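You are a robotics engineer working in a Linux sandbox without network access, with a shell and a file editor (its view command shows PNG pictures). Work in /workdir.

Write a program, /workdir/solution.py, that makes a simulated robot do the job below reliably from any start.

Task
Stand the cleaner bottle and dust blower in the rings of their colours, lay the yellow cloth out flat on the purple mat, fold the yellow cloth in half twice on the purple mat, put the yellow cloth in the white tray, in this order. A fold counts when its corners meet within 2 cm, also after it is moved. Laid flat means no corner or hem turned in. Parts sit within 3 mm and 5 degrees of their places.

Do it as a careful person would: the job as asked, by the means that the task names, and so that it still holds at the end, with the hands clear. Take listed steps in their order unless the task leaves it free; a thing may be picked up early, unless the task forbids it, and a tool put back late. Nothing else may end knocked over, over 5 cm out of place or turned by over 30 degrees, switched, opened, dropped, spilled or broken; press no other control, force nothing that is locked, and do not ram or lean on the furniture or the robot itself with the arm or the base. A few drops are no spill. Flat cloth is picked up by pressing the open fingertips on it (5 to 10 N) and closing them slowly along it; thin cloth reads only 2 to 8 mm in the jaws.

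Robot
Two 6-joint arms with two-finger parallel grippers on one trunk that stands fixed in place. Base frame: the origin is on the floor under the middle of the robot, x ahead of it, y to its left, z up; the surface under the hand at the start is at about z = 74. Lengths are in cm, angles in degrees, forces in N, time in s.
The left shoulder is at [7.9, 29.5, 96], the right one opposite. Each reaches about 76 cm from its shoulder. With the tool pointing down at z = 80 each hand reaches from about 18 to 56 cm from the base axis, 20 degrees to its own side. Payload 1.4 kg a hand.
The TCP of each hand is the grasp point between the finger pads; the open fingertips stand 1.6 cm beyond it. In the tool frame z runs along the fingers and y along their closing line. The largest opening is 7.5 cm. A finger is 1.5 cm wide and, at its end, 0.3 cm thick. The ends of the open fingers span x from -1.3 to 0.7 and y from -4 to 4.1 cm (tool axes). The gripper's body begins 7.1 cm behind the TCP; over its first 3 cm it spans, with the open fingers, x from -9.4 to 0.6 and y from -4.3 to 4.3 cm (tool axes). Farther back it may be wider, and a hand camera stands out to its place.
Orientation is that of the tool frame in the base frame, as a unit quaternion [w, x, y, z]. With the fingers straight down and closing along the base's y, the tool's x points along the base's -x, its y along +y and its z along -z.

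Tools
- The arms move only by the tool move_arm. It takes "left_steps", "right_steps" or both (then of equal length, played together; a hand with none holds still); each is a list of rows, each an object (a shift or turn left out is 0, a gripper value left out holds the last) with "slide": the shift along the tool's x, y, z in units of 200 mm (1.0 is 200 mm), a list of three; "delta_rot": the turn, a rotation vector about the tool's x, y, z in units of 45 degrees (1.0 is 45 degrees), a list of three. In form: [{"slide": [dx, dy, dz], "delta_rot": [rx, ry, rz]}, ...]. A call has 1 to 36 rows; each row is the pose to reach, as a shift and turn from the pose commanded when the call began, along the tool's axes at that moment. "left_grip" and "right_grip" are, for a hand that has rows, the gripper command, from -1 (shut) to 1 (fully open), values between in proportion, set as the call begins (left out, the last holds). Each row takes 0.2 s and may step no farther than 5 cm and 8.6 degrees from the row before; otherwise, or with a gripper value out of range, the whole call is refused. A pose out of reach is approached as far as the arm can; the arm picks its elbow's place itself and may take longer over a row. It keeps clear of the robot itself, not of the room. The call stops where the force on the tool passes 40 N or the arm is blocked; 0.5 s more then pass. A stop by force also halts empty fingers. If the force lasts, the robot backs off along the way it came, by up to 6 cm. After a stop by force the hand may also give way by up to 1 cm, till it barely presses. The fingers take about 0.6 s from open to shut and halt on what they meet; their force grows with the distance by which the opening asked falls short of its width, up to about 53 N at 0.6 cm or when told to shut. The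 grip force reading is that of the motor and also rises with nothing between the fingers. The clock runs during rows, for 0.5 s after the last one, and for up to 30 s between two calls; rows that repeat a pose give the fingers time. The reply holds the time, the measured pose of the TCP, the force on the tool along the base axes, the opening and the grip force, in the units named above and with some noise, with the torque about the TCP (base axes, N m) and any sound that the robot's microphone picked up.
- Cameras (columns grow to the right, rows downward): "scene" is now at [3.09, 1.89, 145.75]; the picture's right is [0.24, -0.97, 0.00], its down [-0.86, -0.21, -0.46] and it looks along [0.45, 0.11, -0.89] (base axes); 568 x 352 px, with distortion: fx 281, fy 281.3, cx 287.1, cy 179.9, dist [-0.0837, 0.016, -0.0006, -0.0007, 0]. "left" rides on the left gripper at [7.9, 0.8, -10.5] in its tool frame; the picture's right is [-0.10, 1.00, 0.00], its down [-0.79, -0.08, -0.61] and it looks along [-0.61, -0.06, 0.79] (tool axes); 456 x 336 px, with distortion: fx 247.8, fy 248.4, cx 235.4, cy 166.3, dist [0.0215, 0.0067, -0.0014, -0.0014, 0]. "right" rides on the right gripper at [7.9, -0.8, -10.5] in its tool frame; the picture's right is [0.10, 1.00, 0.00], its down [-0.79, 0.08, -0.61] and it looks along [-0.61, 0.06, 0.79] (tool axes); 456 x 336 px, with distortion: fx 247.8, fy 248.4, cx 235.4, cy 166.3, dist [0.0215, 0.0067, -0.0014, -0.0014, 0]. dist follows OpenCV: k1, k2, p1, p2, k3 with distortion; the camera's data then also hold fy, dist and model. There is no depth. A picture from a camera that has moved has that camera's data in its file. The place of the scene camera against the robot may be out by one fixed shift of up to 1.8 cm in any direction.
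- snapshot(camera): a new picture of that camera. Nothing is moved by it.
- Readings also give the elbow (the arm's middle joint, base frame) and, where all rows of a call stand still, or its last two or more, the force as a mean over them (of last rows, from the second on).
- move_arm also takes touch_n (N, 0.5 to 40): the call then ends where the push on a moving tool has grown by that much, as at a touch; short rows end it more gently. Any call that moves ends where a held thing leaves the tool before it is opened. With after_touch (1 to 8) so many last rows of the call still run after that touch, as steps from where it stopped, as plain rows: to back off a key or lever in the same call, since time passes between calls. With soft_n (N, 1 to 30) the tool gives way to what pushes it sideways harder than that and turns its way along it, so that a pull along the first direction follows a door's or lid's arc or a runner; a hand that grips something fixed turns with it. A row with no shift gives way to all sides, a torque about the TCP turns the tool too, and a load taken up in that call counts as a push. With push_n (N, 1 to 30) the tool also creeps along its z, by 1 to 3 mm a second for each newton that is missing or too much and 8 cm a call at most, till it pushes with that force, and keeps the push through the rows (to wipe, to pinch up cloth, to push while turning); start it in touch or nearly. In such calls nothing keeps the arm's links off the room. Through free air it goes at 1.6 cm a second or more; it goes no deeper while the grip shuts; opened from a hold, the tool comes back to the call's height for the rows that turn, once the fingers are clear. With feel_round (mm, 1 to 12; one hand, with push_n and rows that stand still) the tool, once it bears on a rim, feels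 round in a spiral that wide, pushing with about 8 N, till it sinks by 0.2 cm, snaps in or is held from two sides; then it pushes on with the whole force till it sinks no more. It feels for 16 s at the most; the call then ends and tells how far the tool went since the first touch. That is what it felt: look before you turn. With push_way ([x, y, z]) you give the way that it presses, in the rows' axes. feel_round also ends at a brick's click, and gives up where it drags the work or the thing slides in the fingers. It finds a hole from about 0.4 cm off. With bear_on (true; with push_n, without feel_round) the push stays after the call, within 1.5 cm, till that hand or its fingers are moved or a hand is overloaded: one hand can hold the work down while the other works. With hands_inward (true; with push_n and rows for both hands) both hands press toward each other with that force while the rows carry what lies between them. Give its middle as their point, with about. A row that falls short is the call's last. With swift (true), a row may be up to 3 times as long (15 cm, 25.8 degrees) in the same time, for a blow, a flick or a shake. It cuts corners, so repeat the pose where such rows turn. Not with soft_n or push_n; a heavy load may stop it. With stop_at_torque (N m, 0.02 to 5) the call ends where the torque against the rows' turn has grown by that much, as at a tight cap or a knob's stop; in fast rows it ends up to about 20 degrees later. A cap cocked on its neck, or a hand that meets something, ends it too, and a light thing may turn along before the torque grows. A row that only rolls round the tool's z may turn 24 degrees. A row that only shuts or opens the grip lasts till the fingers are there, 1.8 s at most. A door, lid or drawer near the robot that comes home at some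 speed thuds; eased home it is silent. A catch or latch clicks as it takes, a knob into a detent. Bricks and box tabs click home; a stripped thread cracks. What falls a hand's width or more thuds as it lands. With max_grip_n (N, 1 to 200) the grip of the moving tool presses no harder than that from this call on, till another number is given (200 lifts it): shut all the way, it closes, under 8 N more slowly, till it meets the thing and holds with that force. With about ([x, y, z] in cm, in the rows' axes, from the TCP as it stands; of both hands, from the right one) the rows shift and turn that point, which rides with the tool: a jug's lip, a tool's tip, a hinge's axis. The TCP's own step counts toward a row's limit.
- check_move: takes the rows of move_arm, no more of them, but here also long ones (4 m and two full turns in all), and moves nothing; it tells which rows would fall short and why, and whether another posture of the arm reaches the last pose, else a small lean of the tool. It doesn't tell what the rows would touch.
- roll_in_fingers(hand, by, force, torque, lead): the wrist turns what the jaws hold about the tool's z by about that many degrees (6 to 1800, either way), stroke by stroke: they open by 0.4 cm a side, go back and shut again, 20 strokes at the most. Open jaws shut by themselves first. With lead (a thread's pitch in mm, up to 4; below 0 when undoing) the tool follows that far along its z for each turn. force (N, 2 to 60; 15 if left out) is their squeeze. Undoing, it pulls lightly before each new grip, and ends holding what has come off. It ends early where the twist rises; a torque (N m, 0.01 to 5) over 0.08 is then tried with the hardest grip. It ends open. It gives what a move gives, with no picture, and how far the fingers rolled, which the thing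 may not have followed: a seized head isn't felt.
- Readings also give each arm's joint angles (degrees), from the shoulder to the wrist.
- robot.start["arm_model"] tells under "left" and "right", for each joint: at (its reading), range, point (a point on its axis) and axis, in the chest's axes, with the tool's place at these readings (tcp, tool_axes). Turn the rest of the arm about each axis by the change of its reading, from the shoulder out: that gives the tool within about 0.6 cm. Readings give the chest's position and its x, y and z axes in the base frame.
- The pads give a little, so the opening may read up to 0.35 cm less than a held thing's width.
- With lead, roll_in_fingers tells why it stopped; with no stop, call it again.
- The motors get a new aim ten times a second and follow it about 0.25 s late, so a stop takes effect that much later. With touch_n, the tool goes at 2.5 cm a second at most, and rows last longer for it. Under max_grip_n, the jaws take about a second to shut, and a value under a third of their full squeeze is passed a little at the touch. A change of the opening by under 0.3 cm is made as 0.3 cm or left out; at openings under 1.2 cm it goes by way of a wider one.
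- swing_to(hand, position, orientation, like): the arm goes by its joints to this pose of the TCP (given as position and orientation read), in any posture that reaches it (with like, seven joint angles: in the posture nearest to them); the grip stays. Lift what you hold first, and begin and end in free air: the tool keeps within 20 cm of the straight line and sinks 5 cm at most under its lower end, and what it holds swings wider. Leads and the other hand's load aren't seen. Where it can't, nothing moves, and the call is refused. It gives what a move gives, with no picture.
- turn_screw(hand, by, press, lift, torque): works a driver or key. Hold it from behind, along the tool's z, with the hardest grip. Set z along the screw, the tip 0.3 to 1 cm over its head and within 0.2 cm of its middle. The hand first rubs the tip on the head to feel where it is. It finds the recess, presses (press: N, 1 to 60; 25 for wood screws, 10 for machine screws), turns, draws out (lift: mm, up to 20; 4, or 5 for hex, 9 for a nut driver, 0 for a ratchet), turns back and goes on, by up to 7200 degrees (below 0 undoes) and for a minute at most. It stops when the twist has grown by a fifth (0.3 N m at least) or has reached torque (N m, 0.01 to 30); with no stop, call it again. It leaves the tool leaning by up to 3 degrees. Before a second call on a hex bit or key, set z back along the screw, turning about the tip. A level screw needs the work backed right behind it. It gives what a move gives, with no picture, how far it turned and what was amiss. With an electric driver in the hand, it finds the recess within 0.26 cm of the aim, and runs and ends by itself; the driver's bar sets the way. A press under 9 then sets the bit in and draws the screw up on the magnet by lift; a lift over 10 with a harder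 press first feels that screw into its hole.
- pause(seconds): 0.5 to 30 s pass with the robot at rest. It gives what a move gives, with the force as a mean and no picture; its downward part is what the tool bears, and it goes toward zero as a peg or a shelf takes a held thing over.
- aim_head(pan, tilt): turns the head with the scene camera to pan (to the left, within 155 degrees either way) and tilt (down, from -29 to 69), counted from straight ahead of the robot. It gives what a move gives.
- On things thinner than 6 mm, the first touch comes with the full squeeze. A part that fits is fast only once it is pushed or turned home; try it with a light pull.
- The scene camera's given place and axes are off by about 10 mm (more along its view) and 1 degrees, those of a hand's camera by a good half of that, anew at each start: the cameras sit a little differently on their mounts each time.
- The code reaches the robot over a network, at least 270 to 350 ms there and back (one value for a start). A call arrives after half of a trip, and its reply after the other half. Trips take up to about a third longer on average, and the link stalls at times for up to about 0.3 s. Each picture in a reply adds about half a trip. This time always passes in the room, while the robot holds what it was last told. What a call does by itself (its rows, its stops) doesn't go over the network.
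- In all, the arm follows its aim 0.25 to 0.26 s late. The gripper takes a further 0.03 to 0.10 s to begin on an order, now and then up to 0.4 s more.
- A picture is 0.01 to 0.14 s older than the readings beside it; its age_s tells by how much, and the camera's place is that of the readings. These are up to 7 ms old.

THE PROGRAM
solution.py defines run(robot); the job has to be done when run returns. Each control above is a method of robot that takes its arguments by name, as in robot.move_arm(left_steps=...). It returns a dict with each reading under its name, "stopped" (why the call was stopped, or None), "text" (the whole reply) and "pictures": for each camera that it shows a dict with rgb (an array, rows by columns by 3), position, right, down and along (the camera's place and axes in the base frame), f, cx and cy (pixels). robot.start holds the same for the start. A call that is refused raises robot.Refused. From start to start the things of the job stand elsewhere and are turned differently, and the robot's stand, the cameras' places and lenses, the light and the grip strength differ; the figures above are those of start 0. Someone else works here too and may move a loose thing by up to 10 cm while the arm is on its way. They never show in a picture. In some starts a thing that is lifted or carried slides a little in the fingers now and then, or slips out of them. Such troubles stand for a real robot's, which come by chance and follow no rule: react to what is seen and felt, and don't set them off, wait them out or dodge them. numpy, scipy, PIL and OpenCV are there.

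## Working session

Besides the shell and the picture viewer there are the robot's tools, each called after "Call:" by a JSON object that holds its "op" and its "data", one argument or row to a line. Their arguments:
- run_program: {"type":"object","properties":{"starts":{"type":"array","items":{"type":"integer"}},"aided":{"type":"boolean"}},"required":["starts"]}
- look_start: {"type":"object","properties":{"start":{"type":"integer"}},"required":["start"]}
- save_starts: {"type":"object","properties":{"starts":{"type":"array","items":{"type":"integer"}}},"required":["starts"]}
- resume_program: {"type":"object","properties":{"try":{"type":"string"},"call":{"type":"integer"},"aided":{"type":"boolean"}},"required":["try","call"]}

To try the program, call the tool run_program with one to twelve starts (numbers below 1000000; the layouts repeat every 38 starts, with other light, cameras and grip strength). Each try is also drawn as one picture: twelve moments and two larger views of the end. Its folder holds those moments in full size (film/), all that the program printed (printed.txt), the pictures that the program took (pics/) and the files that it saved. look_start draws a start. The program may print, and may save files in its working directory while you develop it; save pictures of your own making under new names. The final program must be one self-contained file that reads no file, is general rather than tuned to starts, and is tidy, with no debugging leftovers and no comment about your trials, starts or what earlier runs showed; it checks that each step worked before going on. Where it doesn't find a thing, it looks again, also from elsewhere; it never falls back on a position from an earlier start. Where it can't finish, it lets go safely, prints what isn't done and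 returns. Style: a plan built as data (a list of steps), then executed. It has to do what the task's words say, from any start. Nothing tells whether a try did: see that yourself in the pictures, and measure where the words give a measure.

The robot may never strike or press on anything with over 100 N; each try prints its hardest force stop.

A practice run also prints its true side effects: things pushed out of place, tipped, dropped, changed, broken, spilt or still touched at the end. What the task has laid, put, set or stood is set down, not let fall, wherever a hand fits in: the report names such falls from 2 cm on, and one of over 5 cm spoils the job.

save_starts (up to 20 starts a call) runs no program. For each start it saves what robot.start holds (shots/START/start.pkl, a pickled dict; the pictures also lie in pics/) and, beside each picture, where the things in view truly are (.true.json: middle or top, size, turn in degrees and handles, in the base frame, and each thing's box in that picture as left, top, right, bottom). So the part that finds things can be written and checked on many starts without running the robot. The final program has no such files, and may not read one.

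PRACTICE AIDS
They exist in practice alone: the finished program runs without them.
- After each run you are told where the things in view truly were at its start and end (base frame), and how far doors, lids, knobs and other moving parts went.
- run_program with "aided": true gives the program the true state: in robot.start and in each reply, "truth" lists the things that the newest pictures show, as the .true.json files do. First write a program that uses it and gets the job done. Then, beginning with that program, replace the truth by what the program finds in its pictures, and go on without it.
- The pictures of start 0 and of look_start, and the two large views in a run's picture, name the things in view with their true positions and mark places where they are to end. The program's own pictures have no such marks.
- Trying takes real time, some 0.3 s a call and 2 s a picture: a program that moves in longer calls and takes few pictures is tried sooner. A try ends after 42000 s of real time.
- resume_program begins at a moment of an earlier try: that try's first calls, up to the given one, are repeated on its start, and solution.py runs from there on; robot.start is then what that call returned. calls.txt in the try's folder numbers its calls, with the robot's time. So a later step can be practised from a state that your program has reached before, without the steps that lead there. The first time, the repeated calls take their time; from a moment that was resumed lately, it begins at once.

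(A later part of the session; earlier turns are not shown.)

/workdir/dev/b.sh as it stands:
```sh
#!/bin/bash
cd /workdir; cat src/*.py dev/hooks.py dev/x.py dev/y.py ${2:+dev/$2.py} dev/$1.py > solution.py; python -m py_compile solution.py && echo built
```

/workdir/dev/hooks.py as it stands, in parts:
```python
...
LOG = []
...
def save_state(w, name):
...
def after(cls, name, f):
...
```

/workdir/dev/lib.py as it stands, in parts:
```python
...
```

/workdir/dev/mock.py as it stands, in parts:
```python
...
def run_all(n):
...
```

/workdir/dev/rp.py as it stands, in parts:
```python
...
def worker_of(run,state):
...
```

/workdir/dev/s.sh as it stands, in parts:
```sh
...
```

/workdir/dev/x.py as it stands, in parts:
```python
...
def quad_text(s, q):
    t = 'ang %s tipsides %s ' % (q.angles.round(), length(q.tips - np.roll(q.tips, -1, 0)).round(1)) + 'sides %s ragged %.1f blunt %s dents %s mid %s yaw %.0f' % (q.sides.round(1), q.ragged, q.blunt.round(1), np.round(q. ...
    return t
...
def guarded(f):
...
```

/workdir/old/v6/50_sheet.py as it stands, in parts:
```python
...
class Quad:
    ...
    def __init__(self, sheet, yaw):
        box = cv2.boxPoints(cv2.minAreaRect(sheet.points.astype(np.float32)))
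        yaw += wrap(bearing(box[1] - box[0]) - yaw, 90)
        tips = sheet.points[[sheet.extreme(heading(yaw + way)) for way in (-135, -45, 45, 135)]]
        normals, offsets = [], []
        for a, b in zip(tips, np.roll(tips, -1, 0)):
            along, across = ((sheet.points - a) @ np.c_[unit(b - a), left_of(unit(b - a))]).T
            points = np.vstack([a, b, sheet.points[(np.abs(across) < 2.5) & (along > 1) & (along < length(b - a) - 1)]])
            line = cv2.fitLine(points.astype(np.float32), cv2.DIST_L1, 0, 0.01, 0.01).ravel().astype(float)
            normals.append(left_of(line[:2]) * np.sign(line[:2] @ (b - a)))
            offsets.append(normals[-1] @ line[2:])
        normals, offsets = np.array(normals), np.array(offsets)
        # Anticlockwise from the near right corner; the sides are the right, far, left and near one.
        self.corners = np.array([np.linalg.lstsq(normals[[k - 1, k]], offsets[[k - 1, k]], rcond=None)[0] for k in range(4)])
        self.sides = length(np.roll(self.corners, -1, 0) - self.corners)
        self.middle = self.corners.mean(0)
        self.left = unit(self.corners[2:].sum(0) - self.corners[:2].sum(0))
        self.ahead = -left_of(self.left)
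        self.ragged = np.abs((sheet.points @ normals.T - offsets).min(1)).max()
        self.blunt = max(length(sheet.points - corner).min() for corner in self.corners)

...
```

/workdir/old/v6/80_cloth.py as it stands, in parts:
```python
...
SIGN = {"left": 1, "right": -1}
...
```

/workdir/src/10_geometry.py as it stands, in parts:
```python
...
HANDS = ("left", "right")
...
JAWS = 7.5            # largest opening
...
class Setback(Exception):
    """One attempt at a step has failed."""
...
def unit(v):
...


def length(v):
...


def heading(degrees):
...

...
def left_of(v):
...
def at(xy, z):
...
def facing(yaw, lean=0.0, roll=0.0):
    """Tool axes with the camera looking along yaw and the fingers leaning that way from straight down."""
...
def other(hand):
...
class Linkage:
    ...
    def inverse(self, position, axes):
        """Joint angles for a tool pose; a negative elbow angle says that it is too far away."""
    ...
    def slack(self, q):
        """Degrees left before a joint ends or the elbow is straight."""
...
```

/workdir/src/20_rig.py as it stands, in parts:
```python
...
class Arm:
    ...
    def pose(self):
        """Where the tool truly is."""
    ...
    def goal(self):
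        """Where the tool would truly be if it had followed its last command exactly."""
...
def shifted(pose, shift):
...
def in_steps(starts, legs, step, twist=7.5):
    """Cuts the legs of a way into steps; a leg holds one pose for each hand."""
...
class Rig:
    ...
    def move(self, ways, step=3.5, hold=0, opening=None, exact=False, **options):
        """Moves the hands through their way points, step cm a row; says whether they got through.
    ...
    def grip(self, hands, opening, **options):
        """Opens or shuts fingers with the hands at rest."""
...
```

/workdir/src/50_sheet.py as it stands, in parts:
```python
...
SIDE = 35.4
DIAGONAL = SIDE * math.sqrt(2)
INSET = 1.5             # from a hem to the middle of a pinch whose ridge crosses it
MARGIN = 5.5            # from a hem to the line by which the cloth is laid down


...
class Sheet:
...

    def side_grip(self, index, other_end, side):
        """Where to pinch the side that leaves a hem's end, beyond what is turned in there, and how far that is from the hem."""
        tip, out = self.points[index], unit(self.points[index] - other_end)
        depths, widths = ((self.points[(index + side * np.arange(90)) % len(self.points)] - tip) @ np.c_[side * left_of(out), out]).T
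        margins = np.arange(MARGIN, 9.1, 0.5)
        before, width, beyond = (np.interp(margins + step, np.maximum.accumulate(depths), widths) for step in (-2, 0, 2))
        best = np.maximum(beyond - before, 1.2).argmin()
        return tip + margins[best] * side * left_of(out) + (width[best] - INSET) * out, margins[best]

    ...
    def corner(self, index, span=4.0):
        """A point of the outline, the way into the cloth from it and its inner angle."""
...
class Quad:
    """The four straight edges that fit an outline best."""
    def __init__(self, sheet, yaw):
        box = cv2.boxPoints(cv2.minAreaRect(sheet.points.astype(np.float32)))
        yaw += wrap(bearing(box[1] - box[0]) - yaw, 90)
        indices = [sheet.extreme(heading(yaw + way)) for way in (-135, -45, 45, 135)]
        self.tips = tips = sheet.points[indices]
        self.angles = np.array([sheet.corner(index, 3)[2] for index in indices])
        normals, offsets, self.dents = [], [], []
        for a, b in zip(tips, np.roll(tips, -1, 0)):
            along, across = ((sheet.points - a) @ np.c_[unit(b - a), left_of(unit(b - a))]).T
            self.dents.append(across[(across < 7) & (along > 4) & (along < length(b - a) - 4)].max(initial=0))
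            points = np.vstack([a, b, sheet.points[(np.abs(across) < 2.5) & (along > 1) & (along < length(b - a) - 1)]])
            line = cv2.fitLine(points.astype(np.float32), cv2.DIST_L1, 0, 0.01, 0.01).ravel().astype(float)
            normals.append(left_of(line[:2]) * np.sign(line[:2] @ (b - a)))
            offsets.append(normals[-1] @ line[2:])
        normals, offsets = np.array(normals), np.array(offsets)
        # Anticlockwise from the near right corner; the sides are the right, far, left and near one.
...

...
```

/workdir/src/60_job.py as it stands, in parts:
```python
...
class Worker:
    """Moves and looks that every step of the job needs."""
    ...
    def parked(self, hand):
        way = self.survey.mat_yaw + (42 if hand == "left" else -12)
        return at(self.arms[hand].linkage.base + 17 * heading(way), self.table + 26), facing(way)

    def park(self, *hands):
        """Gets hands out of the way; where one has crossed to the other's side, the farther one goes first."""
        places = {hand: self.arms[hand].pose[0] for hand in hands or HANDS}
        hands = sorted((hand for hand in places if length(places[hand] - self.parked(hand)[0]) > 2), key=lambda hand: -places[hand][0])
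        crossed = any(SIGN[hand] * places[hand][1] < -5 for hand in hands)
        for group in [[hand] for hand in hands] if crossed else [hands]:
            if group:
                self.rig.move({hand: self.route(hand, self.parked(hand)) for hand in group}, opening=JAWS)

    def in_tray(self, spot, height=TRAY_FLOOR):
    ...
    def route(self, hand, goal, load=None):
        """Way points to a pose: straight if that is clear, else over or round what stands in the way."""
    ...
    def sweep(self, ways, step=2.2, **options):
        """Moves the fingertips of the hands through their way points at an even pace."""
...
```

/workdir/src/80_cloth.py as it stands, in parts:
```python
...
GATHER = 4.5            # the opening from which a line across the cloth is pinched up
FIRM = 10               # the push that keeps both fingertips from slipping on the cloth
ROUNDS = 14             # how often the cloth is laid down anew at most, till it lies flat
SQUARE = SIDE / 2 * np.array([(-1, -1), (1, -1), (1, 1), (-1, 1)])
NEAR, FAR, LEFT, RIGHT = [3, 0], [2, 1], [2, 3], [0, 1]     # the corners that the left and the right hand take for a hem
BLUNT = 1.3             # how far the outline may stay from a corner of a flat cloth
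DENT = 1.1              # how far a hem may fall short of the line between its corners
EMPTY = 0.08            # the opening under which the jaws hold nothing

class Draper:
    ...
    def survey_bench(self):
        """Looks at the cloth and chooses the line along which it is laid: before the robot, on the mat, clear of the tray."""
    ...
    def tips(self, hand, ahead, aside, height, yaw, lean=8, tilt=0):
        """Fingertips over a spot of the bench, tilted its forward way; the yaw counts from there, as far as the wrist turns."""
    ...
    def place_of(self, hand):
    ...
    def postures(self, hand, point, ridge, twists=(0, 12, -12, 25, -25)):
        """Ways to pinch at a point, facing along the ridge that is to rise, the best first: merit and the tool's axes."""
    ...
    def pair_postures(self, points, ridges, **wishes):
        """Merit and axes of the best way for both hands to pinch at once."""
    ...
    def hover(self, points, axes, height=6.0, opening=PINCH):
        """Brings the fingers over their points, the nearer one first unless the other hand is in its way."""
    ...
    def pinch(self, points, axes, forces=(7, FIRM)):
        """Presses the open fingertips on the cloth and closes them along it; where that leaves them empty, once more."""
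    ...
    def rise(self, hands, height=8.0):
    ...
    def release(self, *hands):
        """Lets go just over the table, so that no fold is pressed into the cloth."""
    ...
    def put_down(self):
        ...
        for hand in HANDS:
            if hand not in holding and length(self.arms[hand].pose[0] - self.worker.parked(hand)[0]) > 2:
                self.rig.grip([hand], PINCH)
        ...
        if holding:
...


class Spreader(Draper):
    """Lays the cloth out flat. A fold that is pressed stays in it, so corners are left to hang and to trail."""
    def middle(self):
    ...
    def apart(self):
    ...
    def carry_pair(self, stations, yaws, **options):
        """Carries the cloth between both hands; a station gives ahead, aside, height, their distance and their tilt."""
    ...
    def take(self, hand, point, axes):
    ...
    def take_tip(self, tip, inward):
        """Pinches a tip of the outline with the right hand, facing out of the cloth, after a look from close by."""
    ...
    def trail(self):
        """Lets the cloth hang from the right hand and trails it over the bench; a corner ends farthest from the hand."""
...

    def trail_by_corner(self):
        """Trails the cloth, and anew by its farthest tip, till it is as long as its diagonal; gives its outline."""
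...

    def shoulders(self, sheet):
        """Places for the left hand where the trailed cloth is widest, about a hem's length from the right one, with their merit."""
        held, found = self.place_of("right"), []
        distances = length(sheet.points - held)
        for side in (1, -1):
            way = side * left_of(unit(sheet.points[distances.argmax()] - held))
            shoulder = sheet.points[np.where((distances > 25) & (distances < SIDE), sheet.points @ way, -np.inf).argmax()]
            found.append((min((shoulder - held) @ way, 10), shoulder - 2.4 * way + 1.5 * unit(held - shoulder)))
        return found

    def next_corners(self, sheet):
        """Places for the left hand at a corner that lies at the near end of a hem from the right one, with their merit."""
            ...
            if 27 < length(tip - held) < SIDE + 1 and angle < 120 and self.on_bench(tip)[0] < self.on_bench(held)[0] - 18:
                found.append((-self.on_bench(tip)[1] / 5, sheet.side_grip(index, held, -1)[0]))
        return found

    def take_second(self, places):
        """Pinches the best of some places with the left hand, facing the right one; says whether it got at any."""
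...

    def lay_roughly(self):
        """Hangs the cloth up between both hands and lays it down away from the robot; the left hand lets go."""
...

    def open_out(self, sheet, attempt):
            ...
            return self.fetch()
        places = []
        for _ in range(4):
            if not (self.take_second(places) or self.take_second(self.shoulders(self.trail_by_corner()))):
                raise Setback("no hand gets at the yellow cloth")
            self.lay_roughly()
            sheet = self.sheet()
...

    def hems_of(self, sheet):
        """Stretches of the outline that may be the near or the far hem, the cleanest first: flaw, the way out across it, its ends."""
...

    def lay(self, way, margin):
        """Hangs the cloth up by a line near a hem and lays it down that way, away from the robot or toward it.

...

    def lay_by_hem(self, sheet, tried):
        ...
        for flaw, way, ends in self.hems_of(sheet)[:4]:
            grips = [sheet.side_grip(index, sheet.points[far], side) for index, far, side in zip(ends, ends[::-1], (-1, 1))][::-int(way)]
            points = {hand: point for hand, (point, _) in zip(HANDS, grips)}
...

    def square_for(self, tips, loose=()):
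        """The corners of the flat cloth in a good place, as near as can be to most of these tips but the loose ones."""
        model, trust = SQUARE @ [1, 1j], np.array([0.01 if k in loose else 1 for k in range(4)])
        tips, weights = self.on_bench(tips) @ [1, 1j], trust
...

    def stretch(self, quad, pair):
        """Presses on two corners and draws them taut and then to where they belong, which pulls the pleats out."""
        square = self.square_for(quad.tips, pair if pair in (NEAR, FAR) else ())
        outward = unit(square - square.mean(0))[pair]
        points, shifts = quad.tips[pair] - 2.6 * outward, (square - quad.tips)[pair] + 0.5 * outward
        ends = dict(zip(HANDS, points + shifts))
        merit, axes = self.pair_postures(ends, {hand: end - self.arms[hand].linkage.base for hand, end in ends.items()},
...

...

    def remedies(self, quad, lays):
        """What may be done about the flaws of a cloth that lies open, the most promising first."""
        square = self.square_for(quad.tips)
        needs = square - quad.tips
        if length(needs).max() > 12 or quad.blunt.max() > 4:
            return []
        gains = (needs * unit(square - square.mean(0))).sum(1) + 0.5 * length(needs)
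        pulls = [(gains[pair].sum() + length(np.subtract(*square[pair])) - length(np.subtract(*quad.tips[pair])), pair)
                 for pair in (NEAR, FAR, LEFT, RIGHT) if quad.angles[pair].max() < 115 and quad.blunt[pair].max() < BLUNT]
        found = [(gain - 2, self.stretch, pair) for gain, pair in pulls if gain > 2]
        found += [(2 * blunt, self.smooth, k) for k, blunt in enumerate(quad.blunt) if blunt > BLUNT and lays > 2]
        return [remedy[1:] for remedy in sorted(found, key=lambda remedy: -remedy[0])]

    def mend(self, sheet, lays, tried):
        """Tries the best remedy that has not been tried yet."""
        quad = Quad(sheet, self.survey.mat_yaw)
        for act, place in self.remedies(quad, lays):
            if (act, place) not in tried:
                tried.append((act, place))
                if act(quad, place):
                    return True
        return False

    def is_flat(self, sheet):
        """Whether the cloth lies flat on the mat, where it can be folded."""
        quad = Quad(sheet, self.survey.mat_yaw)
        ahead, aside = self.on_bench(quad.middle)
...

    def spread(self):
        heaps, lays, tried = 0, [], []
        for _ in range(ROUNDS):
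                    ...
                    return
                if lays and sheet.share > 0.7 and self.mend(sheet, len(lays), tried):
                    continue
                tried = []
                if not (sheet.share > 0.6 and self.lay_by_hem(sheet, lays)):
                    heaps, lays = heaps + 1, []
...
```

```bash
cd /workdir && bash dev/s.sh 116 330; python dev/tv.py x.62 c8 mark w29 116_start2 116_start34 116_start21 116_start3 116_start13 116_start12 116_start8 trail rough
```

```text
116_start1: OPEN T T R =0.60@138 R =0.61@153 T R =0.67@172 Z-[5.50] s30 =0.95@213 s30 =0.96@233 Z[5.50] s21 =0.73@268 s23 =0.73@292 s30 =0.76@312 == END 
116_start12: OPEN T T R =0.71@149 R =0.81@164 Z-[5.50] s30 =0.99@205 == FLAT == END 
116_start13: OPEN T T R =0.68@190 Z-[5.50] s30 =1.00@230 == FLAT == END 
116_start17: OPEN T T R =0.72@141 Z-[5.50] s30 =0.99@181 == FLAT == END 
116_start2: OPEN T T R =0.32@148 T R =0.32@167 T R =0.35@186 T R =0.32@205 OPEN T !!did not come along carry<T<g<g put_down OPEN T T T T R !!did not come along carry<R<g<g put_down OPEN T T T R =0.70@353 Z-[5.50] s30 =0.89@393 s01 =0.90@413 == END 
116_start21: OPEN T T T R =0.61@215 R =0.76@230 Z-[5.50] s30 =0.77@271 s23 =0.85@293 s21 =0.93@313 Z[5.50] s21 =0.87@347 s23 =0.90@367 == END 
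116_start27: OPEN T T R =0.72@147 Z-[5.50] s30 =0.98@187 == FLAT == END 
116_start3: OPEN T T T T !!no corner of the yellow cloth is to be found T_by_corner<OPEN put_down OPEN T T R =0.39@218 R =0.74@233 Z-[5.50] s30 =0.95@272 s21 =0.98@292 == FLAT == END 
116_start34: OPEN T T T R =0.33@155 T R =0.31@173 T R =0.33@191 T R =0.79@209 Z-[5.50] s30 =0.73@248 s21 =0.93@268 s23 =0.98@289 Z-[5.50] s30 =0.82@323 Z[5.50] s21 =0.75@358 == END 
116_start5: OPEN T T R =0.50@141 R =0.77@156 Z-[5.50] s30 =1.00@199 == FLAT == END 
116_start8: OPEN T !!the fingers came up empty pinch<g<take_tip<T_by_corner put_down OPEN T T R =0.68@191 Z-[5.50] s30 =0.98@231 s30 =0.99@251 Z-[5.50] s30 =0.81@286 s01 =0.85@307 == END 
116_start9: OPEN T T R =0.66@135 Z-[5.50] s30 =0.98@176 == FLAT == END 
```

View /workdir/view/a.png

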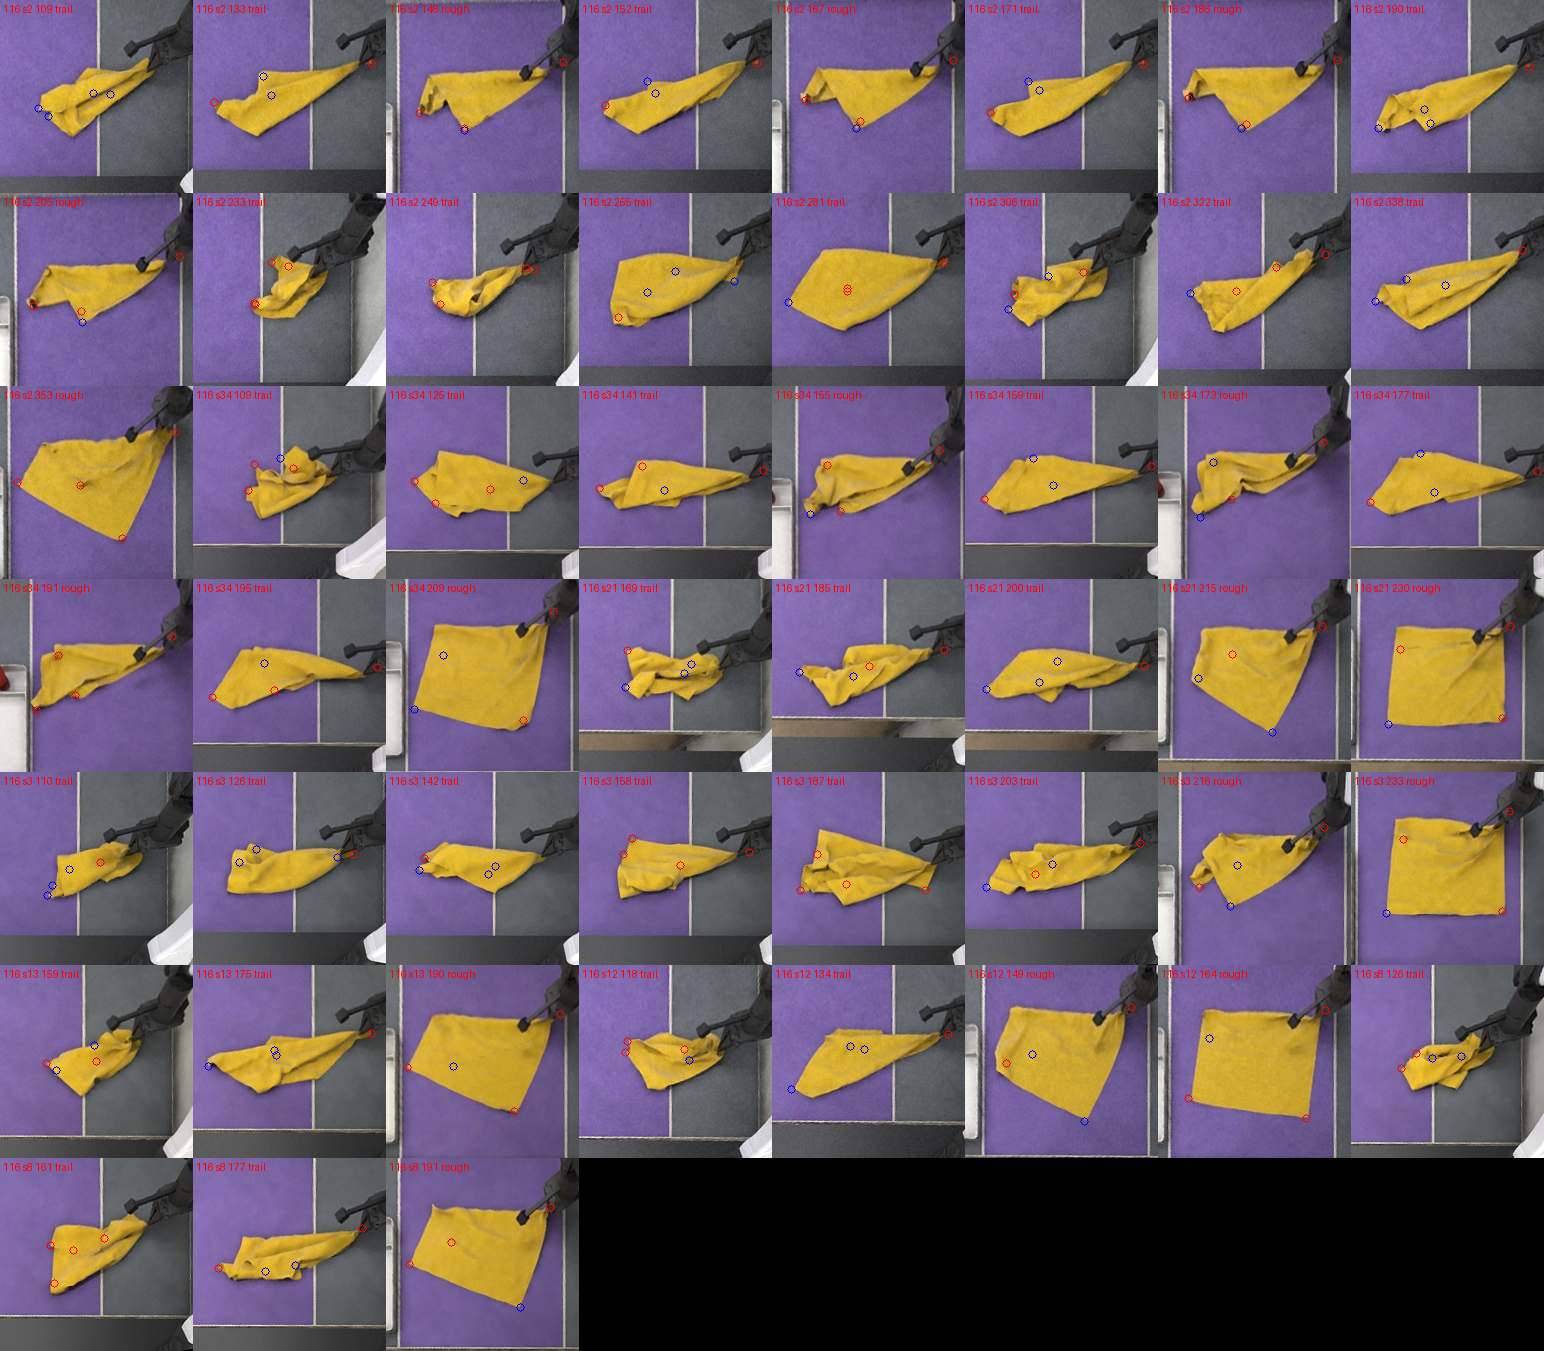

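```bash
cd /workdir && for r in runs/116_*; do echo -n "$(basename $r): "; grep -E 'pinched|<rough>|-- trail' $r/dbg.txt | sed -E 's/^\[[0-9]+\] +//; s/-- trail.*/T/; s/pinched left \[ *([-0-9.]+) +([-0-9.]+) *\] yaw (-?[0-9]+) lean ([0-9]+) gap ([0-9.]+)$/L(\1,\2;l\4)\5/; s/pinched right.*gap ([0-9.]+)$/R\1/; s/pinched left.*right.*/ZZ/; s/<rough> t=[0-9]+ open ([0-9.]+).*/=\1 |/' | tr '\n' ' '; echo; done
```

```text
116_start1: R0.40 T R0.27 T L(30.4,-7.8;l8)0.23 =0.60 | L(37.5,-4.5;l8)0.27 =0.61 | T L(30.3,-8.2;l8)0.23 =0.67 | ZZ ZZ 
116_start12: R0.31 T R0.28 T L(44.1,-7.;l16)0.22 =0.71 | L(33.4,2.2;l8)0.25 =0.81 | ZZ 
116_start13: R0.30 T R0.26 T L(33.7,-5.3;l8)0.23 =0.68 | ZZ 
116_start17: R0.34 T R0.18 T L(42.1,-6.7;l16)0.21 =0.72 | ZZ 
116_start2: R0.24 T R0.34 T L(33.2,-5.;l8)0.35 =0.32 | T L(33.8,-3.6;l8)0.35 =0.32 | T L(33.2,-3.1;l8)0.41 =0.35 | T L(41.8,-2.4;l8)0.40 =0.32 | R0.31 T R0.38 T R0.40 T R0.18 T R0.19 T L(33.8,-7.5;l8)0.10 R0.38 T R0.34 T R0.19 T L(35.,-6.9;l8)0.23 =0.70 | ZZ 
116_start21: R0.30 T R0.37 T R0.30 T L(45.,-5.3;l16)0.33 =0.61 | L(36.,2.5;l8)0.26 =0.76 | ZZ ZZ 
116_start27: R0.30 T R0.28 T L(30.4,-9.6;l8)0.39 =0.72 | ZZ 
116_start3: R0.20 T R0.31 T R0.24 T R0.41 T R0.34 R0.17 T R0.37 T L(42.,-10.2;l16)0.20 =0.39 | L(47.3,14.6;l8)0.27 =0.74 | ZZ 
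116_start34: R0.34 T R0.24 T R0.28 T L(42.3,-9.3;l24)0.44 =0.33 | T L(42.6,-10.9;l24)0.56 =0.31 | T L(44.5,-10.3;l31)0.40 =0.33 | T L(45.1,-8.9;l31)0.80 =0.79 | ZZ ZZ ZZ 
116_start5: R0.39 T R0.21 T L(43.5,-8.2;l16)0.29 =0.50 | L(38.6,6.2;l8)0.26 =0.77 | ZZ 
116_start8: R0.26 T R0.20 T R0.29 T L(45.,-1.1;l8)0.34 =0.68 | ZZ ZZ 
116_start9: R0.42 T R0.26 T L(44.8,-3.3;l8)0.24 =0.66 | ZZ 
```

```bash
cd /workdir && python - <<'EOF'
import re
def sub(path, a, b):
    s = open(path).read(); assert s.count(a) == 1, (path, a, s.count(a)); open(path, 'w').write(s.replace(a, b))
J='src/60_job.py'; C='src/80_cloth.py'; S='src/50_sheet.py'
sub(J, '''        return at(self.arms[hand].linkage.base + 17 * heading(way), self.table + 26), facing(way)''',
'''        return at(self.arms[hand].linkage.base + 19 * heading(way), self.table + 26), facing(way, 7)

    def is_parked(self, hand):
        return length(self.arms[hand].pose[0] - self.parked(hand)[0]) < 3.5''')
sub(J, '''        places = {hand: self.arms[hand].pose[0] for hand in hands or HANDS}
        hands = sorted((hand for hand in places if length(places[hand] - self.parked(hand)[0]) > 2), key=lambda hand: -places[hand][0])
        crossed = any(SIGN[hand] * places[hand][1] < -5 for hand in hands)
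        for group in [[hand] for hand in hands] if crossed else [hands]:
            if group:
                self.rig.move({hand: self.route(hand, self.parked(hand)) for hand in group}, opening=JAWS)
''', '''        hands = sorted(hands or HANDS, key=lambda hand: -self.arms[hand].pose[0][0])
        crossed = any(SIGN[hand] * self.arms[hand].pose[0][1] < -5 for hand in hands)
        for group in [hands] * (not crossed) + [[hand] for hand in hands] * 2:
            ways = {hand: self.route(hand, self.parked(hand)) for hand in group if not self.is_parked(hand)}
            if ways:
                self.rig.move(ways, opening=JAWS)
''')
sub(C, "if hand not in holding and length(self.arms[hand].pose[0] - self.worker.parked(hand)[0]) > 2:", "if hand not in holding and not self.worker.is_parked(hand):")
sub(S, "MARGIN = 5.5            # from a hem to the line by which the cloth is laid down\n", "")
sub(S, "def side_grip(self, index, other_end, side):", "def side_grip(self, index, other_end, side, least):")
sub(S, "margins = np.arange(MARGIN, 9.1, 0.5)", "margins = least + np.arange(0, 3.1, 0.5)")
sub(S, "        normals, offsets, self.dents = [], [], []\n", "        normals, offsets = [], []\n")
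sub(S, "            self.dents.append(across[(across < 7) & (along > 4) & (along < length(b - a) - 4)].max(initial=0))\n", "")
sub(C, "DENT = 1.1              # how far a hem may fall short of the line between its corners\n", "FLAP = 2.7              # a corner that is turned in by less than this does not fall out by its weight\nMARGIN = 8.0            # from a hem to the line by which the cloth is laid down\n")
sub(C, "sheet.side_grip(index, held, -1)[0]", "sheet.side_grip(index, held, -1, 5.5)[0]")
sub(C, "sheet.side_grip(index, sheet.points[far], side)", "sheet.side_grip(index, sheet.points[far], side, MARGIN)")
s=open(C).read()
a=s.index("    def shoulders(self, sheet):"); b=s.index("    def next_corners")
s=s[:a]+'''    def shoulders(self, sheet):
        """Places for the left hand where the trailed cloth is widest, about a hem's length from the right one; the better first."""
        held, found = self.place_of("right"), []
        distances = length(sheet.points - held)
        for side in (1, -1):
            way = side * left_of(unit(sheet.points[distances.argmax()] - held))
            shoulder = sheet.points[np.where((distances > 25) & (distances < SIDE), sheet.points @ way, -np.inf).argmax()]
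            found.append((min((shoulder - held) @ way, 10), shoulder - 2.4 * way + 1.5 * unit(held - shoulder)))
        return found

'''.replace("; the better first.", ", with their merit.")+s[b:]
a=s.index("    def take_second(self, places):"); b=s.index("    def lay_roughly")
s=s[:a]+'''    def take_second(self, places, failed=()):
        """Pinches the best of some places with the left hand, facing the right one, but none where that has failed; gives the place."""
        options = [(worth, point, *self.postures("left", point, self.place_of("right") - point)[0]) for worth, point in places
                   if all(length(point - known) > 5 for known in failed)]
        options = [(worth + 3 * merit, point, axes) for worth, point, merit, axes in options if merit > -0.5]
        if options:
            _, point, axes = max(options, key=lambda option: option[0])
            self.take("left", point, axes)
            return [point]
        return []

'''+s[b:]
a=s.index("    def trail_by_corner(self):"); b=s.index("    def shoulders")
s=s[:a]+'''    def change_ends(self, sheet):
        """Lets go of the trailed cloth and pinches its farthest tip instead."""
        tip, inward, _ = sheet.corner(length(sheet.points - self.place_of("right")).argmax())
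        self.release("right")
        self.take_tip(tip, inward)

    def take_shoulder(self, failed):
        """Trails the cloth till it is as long as its diagonal, so that a corner is held, and pinches it with the left hand too."""
        for _ in range(5):
            self.trail()
            sheet = self.sheet()
            if length(sheet.points - self.place_of("right")).max() > DIAGONAL - 9:
                taken = self.take_second(self.shoulders(sheet), failed)
                if taken:
                    return failed + taken
            self.change_ends(sheet)
            failed = []
        raise Setback("no corner of the yellow cloth is to be found")

'''+s[b:]
a=s.index("        places = []\n        for _ in range(4):"); b=s.index("            self.lay_roughly()")
s=s[:a]+'''        places, failed = [], []
        for _ in range(5):
            if not self.take_second(places):
                failed = self.take_shoulder(failed)
'''+s[b:]
a=s.index("    def lay(self, way, margin):"); b=s.index("    def square_for")
s=s[:a]+'''    def lay(self, way, margin, flip):
        """Hangs the cloth up by a line near a hem and lays it down that way, away from the robot or toward it.

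        The hands go back as the margin lands, so that its hem trails too; this leaves a pleat behind it."""
        span, leaf, drag, yaws = min(self.apart() + 2, SIDE - 2.5), SIDE - margin, margin + 3, (-90, 90)
        free = max(self.near + 19.5, 44.8) - way * SIDE / 2
        end, tilt = free + way * (leaf - 0.55 * drag), 33 * way
        back = end - 0.58 * margin * way
        lifted = [(*(self.middle() - [6 * way * (-1) ** flip, 0]), 12, self.apart(), 0)]
        self.carry_pair(lifted + [(free + 4.5 * way, 0, leaf + 3, span, 0), (free - 4.5 * way, 0, leaf + 2, span, 0)], yaws, hold=3)
        self.carry_pair([(free - 3.5 * way, 0, leaf - 1.5, span, 0), (free + way * (leaf - drag - 2.5), 0, drag + 1, span, tilt),
                         (end, 0, drag, span, tilt)], yaws, step=1.8)
        self.carry_pair([(end, 0, margin - 0.5, span, tilt), (back, 0, margin - 4.5, span, tilt), (back, 0, 2.2, span, tilt)], yaws, step=1.2)
        self.rig.grip(HANDS, 3)
        self.worker.sweep({hand: [shifted(self.worker.tips(hand), at(-2 * way * heading(self.survey.mat_yaw), 2.5))] for hand in HANDS})
        self.rise(HANDS)

    def lay_by_hem(self, sheet, lays):
        """Lays the cloth down anew by the cleanest hem that the hands get at, and draws that hem to its place.

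        A small flap that could not be stroked out lies underneath, so then the cloth is turned over."""
        options = []
        for flaw, way, ends in self.hems_of(sheet)[:4]:
            grips = [sheet.side_grip(index, sheet.points[far], side, MARGIN) for index, far, side in zip(ends, ends[::-1], (-1, 1))]
            points = {hand: point for hand, (point, _) in zip(HANDS, grips[::-int(way)])}
            merit, axes = self.pair_postures(points, {hand: points[other(hand)] - points[hand] for hand in HANDS}, twists=(0, 12, -12))
            if merit > 0 and flaw < 6:
                options.append((flaw + 0.2 * way + 0.5 * lays.count(way), way, np.mean([margin for _, margin in grips]), points, axes))
        if not options:
            return False
        _, way, margin, points, axes = min(options, key=lambda option: option[0])
        flip = bool(lays) and sheet.share > 0.9 and BLUNT < Quad(sheet, self.survey.mat_yaw).blunt.max() < FLAP
        way *= (-1) ** flip
        lays.append(way)
        self.hover(points, axes, 4, GATHER)
        self.pinch(points, axes, (FIRM, FIRM))
        self.lay(way, margin, flip)
        self.stretch(Quad(self.survey_bench(), self.survey.mat_yaw), FAR if way > 0 else NEAR)
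        return True

'''+s[b:]
s=s.replace('''        points, shifts = quad.tips[pair] - 2.6 * outward, (square - quad.tips)[pair] + 0.5 * outward
''','''        beyond = np.maximum(((quad.tips - quad.corners)[pair] * outward).sum(1, keepdims=True), 0)
        points, shifts = quad.tips[pair] - (1.85 + np.minimum(beyond, 0.8)) * outward, (square - quad.tips)[pair] + 0.5 * outward
''')
a=s.index("    def remedies(self, quad, lays):"); b=s.index("    def is_flat")
s=s[:a]+'''    def remedies(self, quad, lays):
        """What may be done about the flaws of a cloth that lies open, each with how much it promises."""
        short = SIDE - length(np.roll(quad.tips, -1, 0) - quad.tips)
        if short.max() > 15 or quad.blunt.max() > 4:
            return []
        found = [(2 * blunt, self.smooth, k) for k, blunt in enumerate(quad.blunt) if BLUNT < blunt and (blunt < FLAP or lays > 2)]
        for pair in (NEAR, FAR, LEFT, RIGHT):
            square = self.square_for(quad.tips, pair)
            needs = (square - quad.tips)[pair]
            gain = (needs * unit(square - square.mean(0))[pair]).sum() + 0.5 * length(needs).sum()
            gain += SIDE - length(np.subtract(*quad.tips[pair]))
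            if gain > 2 and quad.blunt[pair].max() < FLAP and (pair in (NEAR, FAR) or min(short[0], short[2]) < 5):
                found.append((gain - 2, self.stretch, pair))
        return found

    def mend(self, sheet, lays, tried):
        """Tries the best remedy; one that has been tried is tried again only if the cloth has since come to lie more open."""
        quad = Quad(sheet, self.survey.mat_yaw)
        for _, act, place in sorted(self.remedies(quad, lays), key=lambda remedy: -remedy[0]):
            if sheet.share > tried.get((act, str(place)), 0) + 0.04:
                tried[act, str(place)] = sheet.share
                if act(quad, place):
                    return True
        return False

'''+s[b:]
s=s.replace("heaps, lays, tried = 0, [], []","heaps, lays, tried = 0, [], {}").replace("                tried = []\n","                tried = {}\n").replace("if lays and sheet.share > 0.7 and self.mend","if lays and sheet.share > 0.6 and self.mend")
s=s.replace('''    def square_for(self, tips, loose=()):
        """The corners of the flat cloth in a good place, as near as can be to most of these tips but the loose ones."""
        model, trust = SQUARE @ [1, 1j], np.array([0.01 if k in loose else 1 for k in range(4)])''','''    def square_for(self, tips, pair):
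        """The corners of the flat cloth in a good place, as near as can be to most of these tips; a near or far pair hardly counts."""
        model, trust = SQUARE @ [1, 1j], np.array([0.01 if k in pair and pair in (NEAR, FAR) else 1 for k in range(4)])''')
s=s.replace("self.square_for(quad.tips, pair if pair in (NEAR, FAR) else ())","self.square_for(quad.tips, pair)")
open(C,'w').write(s)
sub('dev/x.py', "dents %s mid", "mid"); sub('dev/x.py', "np.round(q.dents, 1), ", "")
EOF
sed -n 70,200p dev/mock.py
```

```text
        hook(d,'trail',lambda:np.array([d.place_of('right')+x*unit(d.spot(38,14)-d.place_of('right') if n!=28 else heading(130))+y*left_of(heading(90 if n!=28 else 130)) for x,y in ((-3,0),(30,-10),(46,0),(30,10))]) if not hasattr(d,'_k') else d._k)
        old_trail=d.trail
        def trail():
            old_trail(); r.poly=r.poly()
        d.trail=trail
        shapes=[rect(d.spot(45,0),-10,33,35),np.array([d.spot(*p) for p in ((30,-12),(63,-17),(60,12),(45,14))])]; old_rough=d.lay_roughly
        def rough(): old_rough(); r.poly=shapes.pop()
        d.lay_roughly=rough; hook(d,'lay',rect(d.spot(45,0),0,26,35))
        step('open_out',lambda:d.open_out(d.survey_bench(),0))
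        for rot in (0,-25):
            for way in (-1,1):
                r.poly=rect(d.spot(45,0),rot,35,35)
                step('lay %d %d'%(rot,way),lambda:d.lay_by_hem(d.survey_bench(),[-way]*3) or print('   no hem'))
    if 'M' in MODE:
        r.poly=rect(d.spot(45,0),0,35,35)
        for name,places in (('stretch',(NEAR,FAR,LEFT,RIGHT)),('smooth',range(4))):
            for place in places: step('%s %s'%(name,place),lambda:getattr(d,name)(Quad(d.survey_bench(),0),place) or print('   not reached'))
    if 'F' in MODE:
        r.poly=rect(d.spot(45,0),0,35.4,35.4); print('   flat',d.is_flat(d.survey_bench()))
        old=f.fold
        def fold(ahead,end,way,tilt):
            old(ahead,end,way,tilt); r.poly=rect(end-7.6*way,bearing(way)-yaw,17.7,35.4 if tilt==0 else 17.7)
        f.fold=fold; hm=f.hem_misses; answers=[0,-1,1]
        def misses(*a): hm(*a); return dict.fromkeys(HANDS,answers.pop())
        f.hem_misses=misses
        step('fold1',f.fold_once); step('fold2',f.fold_twice)
        hook(f,'scoop',rect(w.in_tray(CLOTH_SPOT)[:2],0,17.7,17.7)); step('tray',f.draw_into_tray)
    if 'T' in MODE:
        r.poly=rect(w.in_tray(CLOTH_SPOT)[:2],0,17.7,17.7); step('fetch',lambda:d.open_out(d.survey_bench(),0))
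    w.park()
MODE=sys.argv[1]
for n in sys.argv[2:]: run_all(int(n))
```

```bash
cd /workdir && cat > dev/e30.py <<'EOF'
SETBACKS = 1; ROUNDS = 9
def _saved(name):
    def f(s, r, *a): save_state(s.worker, '%s%d' % (name, len(LOG)))
    return f
after(Folder, 'fold_once', _saved('strip')); after(Folder, 'fold_twice', _saved('packet'))
after(Spreader, 'lay_roughly', lambda s, r: TAG.__setitem__(0, 'rough'))
after(Spreader, 'trail', lambda s, r: TAG.__setitem__(0, 'trail'))
after(Spreader, 'lay', lambda s, r, *a: TAG.__setitem__(0, 'zed'))
after(Spreader, 'stretch', lambda s, r, *a: TAG.__setitem__(0, 'stretched'))
after(Spreader, 'smooth', lambda s, r, *a: TAG.__setitem__(0, 'smoothed'))
_spread = Spreader.spread
def spread(s):
    try: _spread(s)
    except Trouble: s.is_flat(s.survey_bench()); raise
Spreader.spread = spread
run = guarded(whole)
EOF
sed -i 's/s\/lay \\((-?)1.00, (\[0-9.\]+)\\)\/Z\\1\[\\2\]\//s\/lay \\((-?)1.00, ([0-9.]+), (F|T)[a-z]+\\)\/Z\\1[\\2\\3]\//' dev/s.sh; grep -o 's/lay .((-?).*\]/;' dev/s.sh | head -2; time python dev/mock.py SMFT 9 27 5 2 2>&1 | cut -c1-200
```

```text
s/lay \((-?)1.00, ([0-9.]+), (F|T)[a-z]+\)/Z\1[\2\3]/;
start 9 mat [49.6  3.6] tray [-14.   38.3]
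   open_out ok 114s
   lay 0 -1 ok 71s
     park<overview<survey_bench<<lambda><step {'left free': '-1.2@8/14'}
   lay 0 1 ok 71s
   lay -25 -1 ok 72s
     park<overview<survey_bench<<lambda><step {'left free': '-1.2@8/14'}
   lay -25 1 ok 71s
     park<overview<survey_bench<<lambda><step {'left free': '-1.2@8/14'}
   stretch [3, 0] ok 24s
   stretch [2, 1] ok 25s
   stretch [2, 3] ok 27s
   stretch [0, 1] ok 33s
   smooth 0 ok 26s
   smooth 1 ok 19s
   smooth 2 ok 20s
   smooth 3 ok 23s
   flat True
   fold1 ok 106s
   fold2 ok 46s
   tray ok 35s
   fetch ok 30s
start 27 mat [54.6 -6.4] tray [-14.   38.3]
   open_out ok 116s
     carry_pair<lay<g<lay_by_hem<<lambda><step {'left free': '-0.6@10/11'}
     grip<lay<g<lay_by_hem<<lambda><step {'left free': '-0.6@0/1'}
     lay<g<lay_by_hem<<lambda><step {'left free': '-1.2@1/2'}
     rise<lay<g<lay_by_hem<<lambda><step {'left free': '-0.2@0/4'}
   lay 0 -1 ok 71s
     park<overview<survey_bench<<lambda><step {'left free': '-1.5@9/16'}
     hover<lay_by_hem<<lambda><step {'left free': '-1.5@20/23'}
     press<pinch<lay_by_hem<<lambda><step {'left free': '-0.0@0/1'}
     press<pinch<lay_by_hem<<lambda><step {'left free': '-0.0@0/3'}
     bear_down<settle<press<pinch<lay_by_hem<<lambda><step {'left free': '-0.0@0/4'}
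     bear_down<settle<press<pinch<lay_by_hem<<lambda><step {'left free': '-0.0@0/4'}
     bear_down<pinch<lay_by_hem<<lambda><step {'left free': '-0.0@0/8'}
     pinch<lay_by_hem<<lambda><step {'left free': '-0.0@1/2'}
     carry_pair<lay<g<lay_by_hem<<lambda><step {'left free': '-0.7@0/26'}
   lay 0 1 ok 72s
     carry_pair<lay<g<lay_by_hem<<lambda><step {'left free': '-0.6@10/11'}
     grip<lay<g<lay_by_hem<<lambda><step {'left free': '-0.6@0/1'}
     lay<g<lay_by_hem<<lambda><step {'left free': '-1.2@1/2'}
     rise<lay<g<lay_by_hem<<lambda><step {'left free': '-0.2@0/4'}
   lay -25 -1 ok 73s
     park<overview<survey_bench<<lambda><step {'left free': '-1.5@9/16'}
     carry_pair<lay<g<lay_by_hem<<lambda><step {'left free': '-0.6@10/11'}
     grip<lay<g<lay_by_hem<<lambda><step {'left free': '-0.6@0/1'}
     lay<g<lay_by_hem<<lambda><step {'left free': '-1.2@1/2'}
     rise<lay<g<lay_by_hem<<lambda><step {'left free': '-0.2@0/4'}
   lay -25 1 ok 72s
     park<overview<survey_bench<<lambda><step {'left free': '-1.5@9/16'}
   stretch [3, 0] ok 25s
   stretch [2, 1] ok 27s
   stretch [2, 3] ok 28s
   stretch [0, 1] ok 34s
   smooth 0 ok 26s
   smooth 1 ok 20s
   smooth 2 ok 22s
   smooth 3 ok 24s
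   flat True
   fold1 ok 106s
   fold2 ok 47s
   tray ok 35s
Traceback (most recent call last):
  File "/workdir/dev/mock.py", line 101, in <module>
    for n in sys.argv[2:]: run_all(int(n))
                           ~~~~~~~^^^^^^^^
  File "/workdir/dev/mock.py", line 98, in run_all
    r.poly=rect(w.in_tray(CLOTH_SPOT)[:2],0,17.7,17.7); step('fetch',lambda:d.open_out(d.survey_bench(),0))
                                                        ~~~~^^^^^^^^^^^^^^^^^^^^^^^^^^^^^^^^^^^^^^^^^^^^^^^
  File "/workdir/dev/mock.py", line 61, in step
    try: t=r.t; fn(); print('  ',name,'ok %.0fs'%(r.t-t))
                ~~^^
  File "/workdir/dev/mock.py", line 98, in <lambda>
    r.poly=rect(w.in_tray(CLOTH_SPOT)[:2],0,17.7,17.7); step('fetch',lambda:d.open_out(d.survey_bench(),0))
                                                                            ~~~~~~~~~~^^^^^^^^^^^^^^^^^^^^
  File "/workdir/src/80_cloth.py", line 310, in open_out
    self.lay_roughly()
    ~~~~~~~~~~~~~~~~^^
  File "/workdir/dev/mock.py", line 76, in rough
    def rough(): old_rough(); r.poly=shapes.pop()
                                     ~~~~~~~~~~^^
IndexError: pop from empty list
real	0m17.276s
user	0m17.541s
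sys	0m0.184s
```

```bash
cd /workdir && cat > /tmp/t2.py <<'EOF'
import sys; sys.argv=['x','']
exec(open('/workdir/dev/mock.py').read())
old=Worker.route
def route(s,h,goal,load=None):
    way=old(s,h,goal,load); arm=s.arms[h]; rows=[x[0] for x in in_steps([arm.goal],zip(way),3,20)]
    m=[s.margin(h,[p]) for p in rows]
    if min(m)<0.3: print(h,'start',arm.goal[0].round(),'m %.1f goal m %.1f'%(s.margin(h,[arm.goal]),s.margin(h,[goal])),[p[0].round().tolist() for p in way],np.round(m,1),[round(float(arm.slack(p))) for p in rows])
    return way
Worker.route=route
MODE='M'; run_all(9); run_all(27)
EOF
python /tmp/t2.py | cut -c1-420
```

```text
start 9 mat [49.6  3.6] tray [-14.   38.3]
   stretch [3, 0] ok 20s
   stretch [2, 1] ok 25s
   stretch [2, 3] ok 27s
   stretch [0, 1] ok 32s
   smooth 0 ok 25s
   smooth 1 ok 19s
   smooth 2 ok 20s
   smooth 3 ok 23s
start 27 mat [54.6 -6.4] tray [-14.   38.3]
   stretch [3, 0] ok 21s
   stretch [2, 1] ok 27s
   stretch [2, 3] ok 28s
   stretch [0, 1] ok 34s
   smooth 0 ok 25s
   smooth 1 ok 20s
   smooth 2 ok 22s
   smooth 3 ok 24s
```

```bash
cd /workdir && sed -i "s/MODE='M'; run_all(9); run_all(27)/MODE='S'; run_all(9); run_all(27)/" /tmp/t2.py && python /tmp/t2.py | grep -E '^(left|right|start)' | cut -c1-420
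```

```text
start 9 mat [49.6  3.6] tray [-14.   38.3]
left start [26. 17. 82.] m 4.3 goal m 3.1 [[25.0, 20.0, 84.0], [24.0, 24.0, 87.0], [23.0, 30.0, 91.0], [22.0, 35.0, 94.0], [21.0, 40.0, 98.0], [20.0, 43.0, 100.0]] [ 5.1  5.1  5.   3.9  2.8  1.7  0.9  0.2 -0.2 -0.   1.   2.3  3.2  3.1] [31, 31, 31, 29, 28, 26, 24, 22, 20, 18, 16, 14, 13, 12]
left start [26. 17. 82.] m 4.3 goal m 3.1 [[25.0, 20.0, 84.0], [24.0, 24.0, 87.0], [23.0, 30.0, 91.0], [22.0, 35.0, 94.0], [21.0, 40.0, 98.0], [20.0, 43.0, 100.0]] [ 5.1  5.1  5.   3.9  2.8  1.7  0.9  0.2 -0.2 -0.   1.   2.3  3.2  3.1] [31, 31, 31, 29, 28, 26, 24, 22, 20, 18, 16, 14, 13, 12]
left start [26. 17. 82.] m 4.3 goal m 3.1 [[25.0, 20.0, 84.0], [24.0, 24.0, 87.0], [23.0, 30.0, 91.0], [22.0, 35.0, 94.0], [21.0, 40.0, 98.0], [20.0, 43.0, 100.0]] [ 5.1  5.1  5.   3.9  2.8  1.7  0.9  0.2 -0.2 -0.   1.   2.3  3.2  3.1] [31, 31, 31, 29, 28, 26, 24, 22, 20, 18, 16, 14, 13, 12]
start 27 mat [54.6 -6.4] tray [-14.   38.3]
left start [25. 12. 82.] m 4.1 goal m 3.1 [[25.0, 16.0, 84.0], [24.0, 21.0, 87.0], [23.0, 27.0, 91.0], [22.0, 34.0, 94.0], [21.0, 39.0, 98.0], [20.0, 43.0, 100.0]] [ 3.8  4.4  4.4  4.4  4.4  3.5  2.2  1.   0.1 -0.5 -0.3  0.4  1.2  2.1  3.1  3.1] [28, 29, 30, 30, 29, 28, 26, 24, 22, 20, 18, 17, 15, 14, 13, 12]
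left start [ 20.  43. 100.] m 3.1 goal m 1.0 [[24.0, 39.0, 98.0], [31.0, 34.0, 94.0], [37.0, 27.0, 90.0], [44.0, 21.0, 86.0], [51.0, 16.0, 82.0], [55.0, 12.0, 80.0]] [ 3.5  3.2  3.1  3.3  4.   5.   6.4  7.5  8.1  8.5  8.8  7.6  5.1  3.   2.   2.3  3.1  3.2  1.2  0.2 -0.5  1. ] [14, 16, 18, 21, 23, 26, 28, 30, 32, 34, 35, 36, 37, 37, 36, 36, 34, 33, 30, 27, 24, 15]
left start [25. 12. 82.] m 4.1 goal m 3.1 [[25.0, 16.0, 84.0], [24.0, 21.0, 87.0], [23.0, 27.0, 91.0], [22.0, 34.0, 94.0], [21.0, 39.0, 98.0], [20.0, 43.0, 100.0]] [ 3.8  4.4  4.4  4.4  4.4  3.5  2.2  1.   0.1 -0.5 -0.3  0.4  1.2  2.1  3.1  3.1] [28, 29, 30, 30, 29, 28, 26, 24, 22, 20, 18, 17, 15, 14, 13, 12]
left start [25. 12. 82.] m 4.1 goal m 3.1 [[25.0, 16.0, 84.0], [24.0, 21.0, 87.0], [23.0, 27.0, 91.0], [22.0, 34.0, 94.0], [21.0, 39.0, 98.0], [20.0, 43.0, 100.0]] [ 3.8  4.4  4.4  4.4  4.4  3.5  2.2  1.   0.1 -0.5 -0.3  0.4  1.2  2.1  3.1  3.1] [28, 29, 30, 30, 29, 28, 26, 24, 22, 20, 18, 17, 15, 14, 13, 12]
```

```bash
cd /workdir && cat > /tmp/t3.py <<'EOF'
exec(open('/workdir/dev/rp.py').read())
w,D=worker_of('119_start9','089_start9/stood')
old=Worker.margin
def margin(s,h,poses,**k):
    m=old(s,h,poses,**k)
    if len(poses)>2:
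        ms=[old(s,h,[p]) for p in poses]; i=int(np.argmin(ms)); print('   %.1f'%m,'at',poses[i][0].round(),'slack %.0f'%s.arms[h].slack(poses[i]),s.arms[h].linkage.inverse(*poses[i]).round())
    return m
Worker.margin=margin
r=D['log'][157][2]
for a in w.arms.values(): a.take(r); a.told=a.read
w.route('left',w.parked('left'))
print(w.arms['left'].linkage.limits)
EOF
python /tmp/t3.py
```

```text
   -0.3 at [23. 33. 93.] slack 21 [-11. -13. 126.  65.  90.   4.]
   0.2 at [ 27.  20. 100.] slack 1 [25.  7. 94. 85. 90.  2.]
   -2.2 at [ 27.  20. 104.] slack -9 [25.  8. 83. 95. 90.  2.]
   0.0 at [ 17.  28. 100.] slack 0 [  7. -24. 119.  86.  90.  12.]
   -0.2 at [ 31.  21. 100.] slack -1 [20. 14. 85. 87. 91. -3.]
   -0.1 at [ 30.  20. 100.] slack -0 [23. 12. 88. 86. 90. -1.]
   -4.7 at [ 27.  20. 108.] slack -19 [ 25.  11.  70. 105.  90.   2.]
   -2.3 at [ 12.  29. 100.] slack -7 [  3. -39. 125.  93.  91.  15.]
   -0.7 at [ 35.  22. 100.] slack -3 [17. 21. 76. 89. 91. -7.]
   -7.7 at [ 27.  20. 112.] slack -31 [ 25.  17.  53. 117.  90.   2.]
   -3.8 at [ 14.  30. 106.] slack -15 [ -2. -28. 106. 101.  91.  11.]
   -4.2 at [ 33.  22. 106.] slack -17 [ 19.  21.  62. 103.  91.  -5.]
[[-148.  173.]
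 [ -88.  118.]
 [   2.  175.]
 [ -88.   88.]
 [   2.  178.]
 [-118.  118.]]
```

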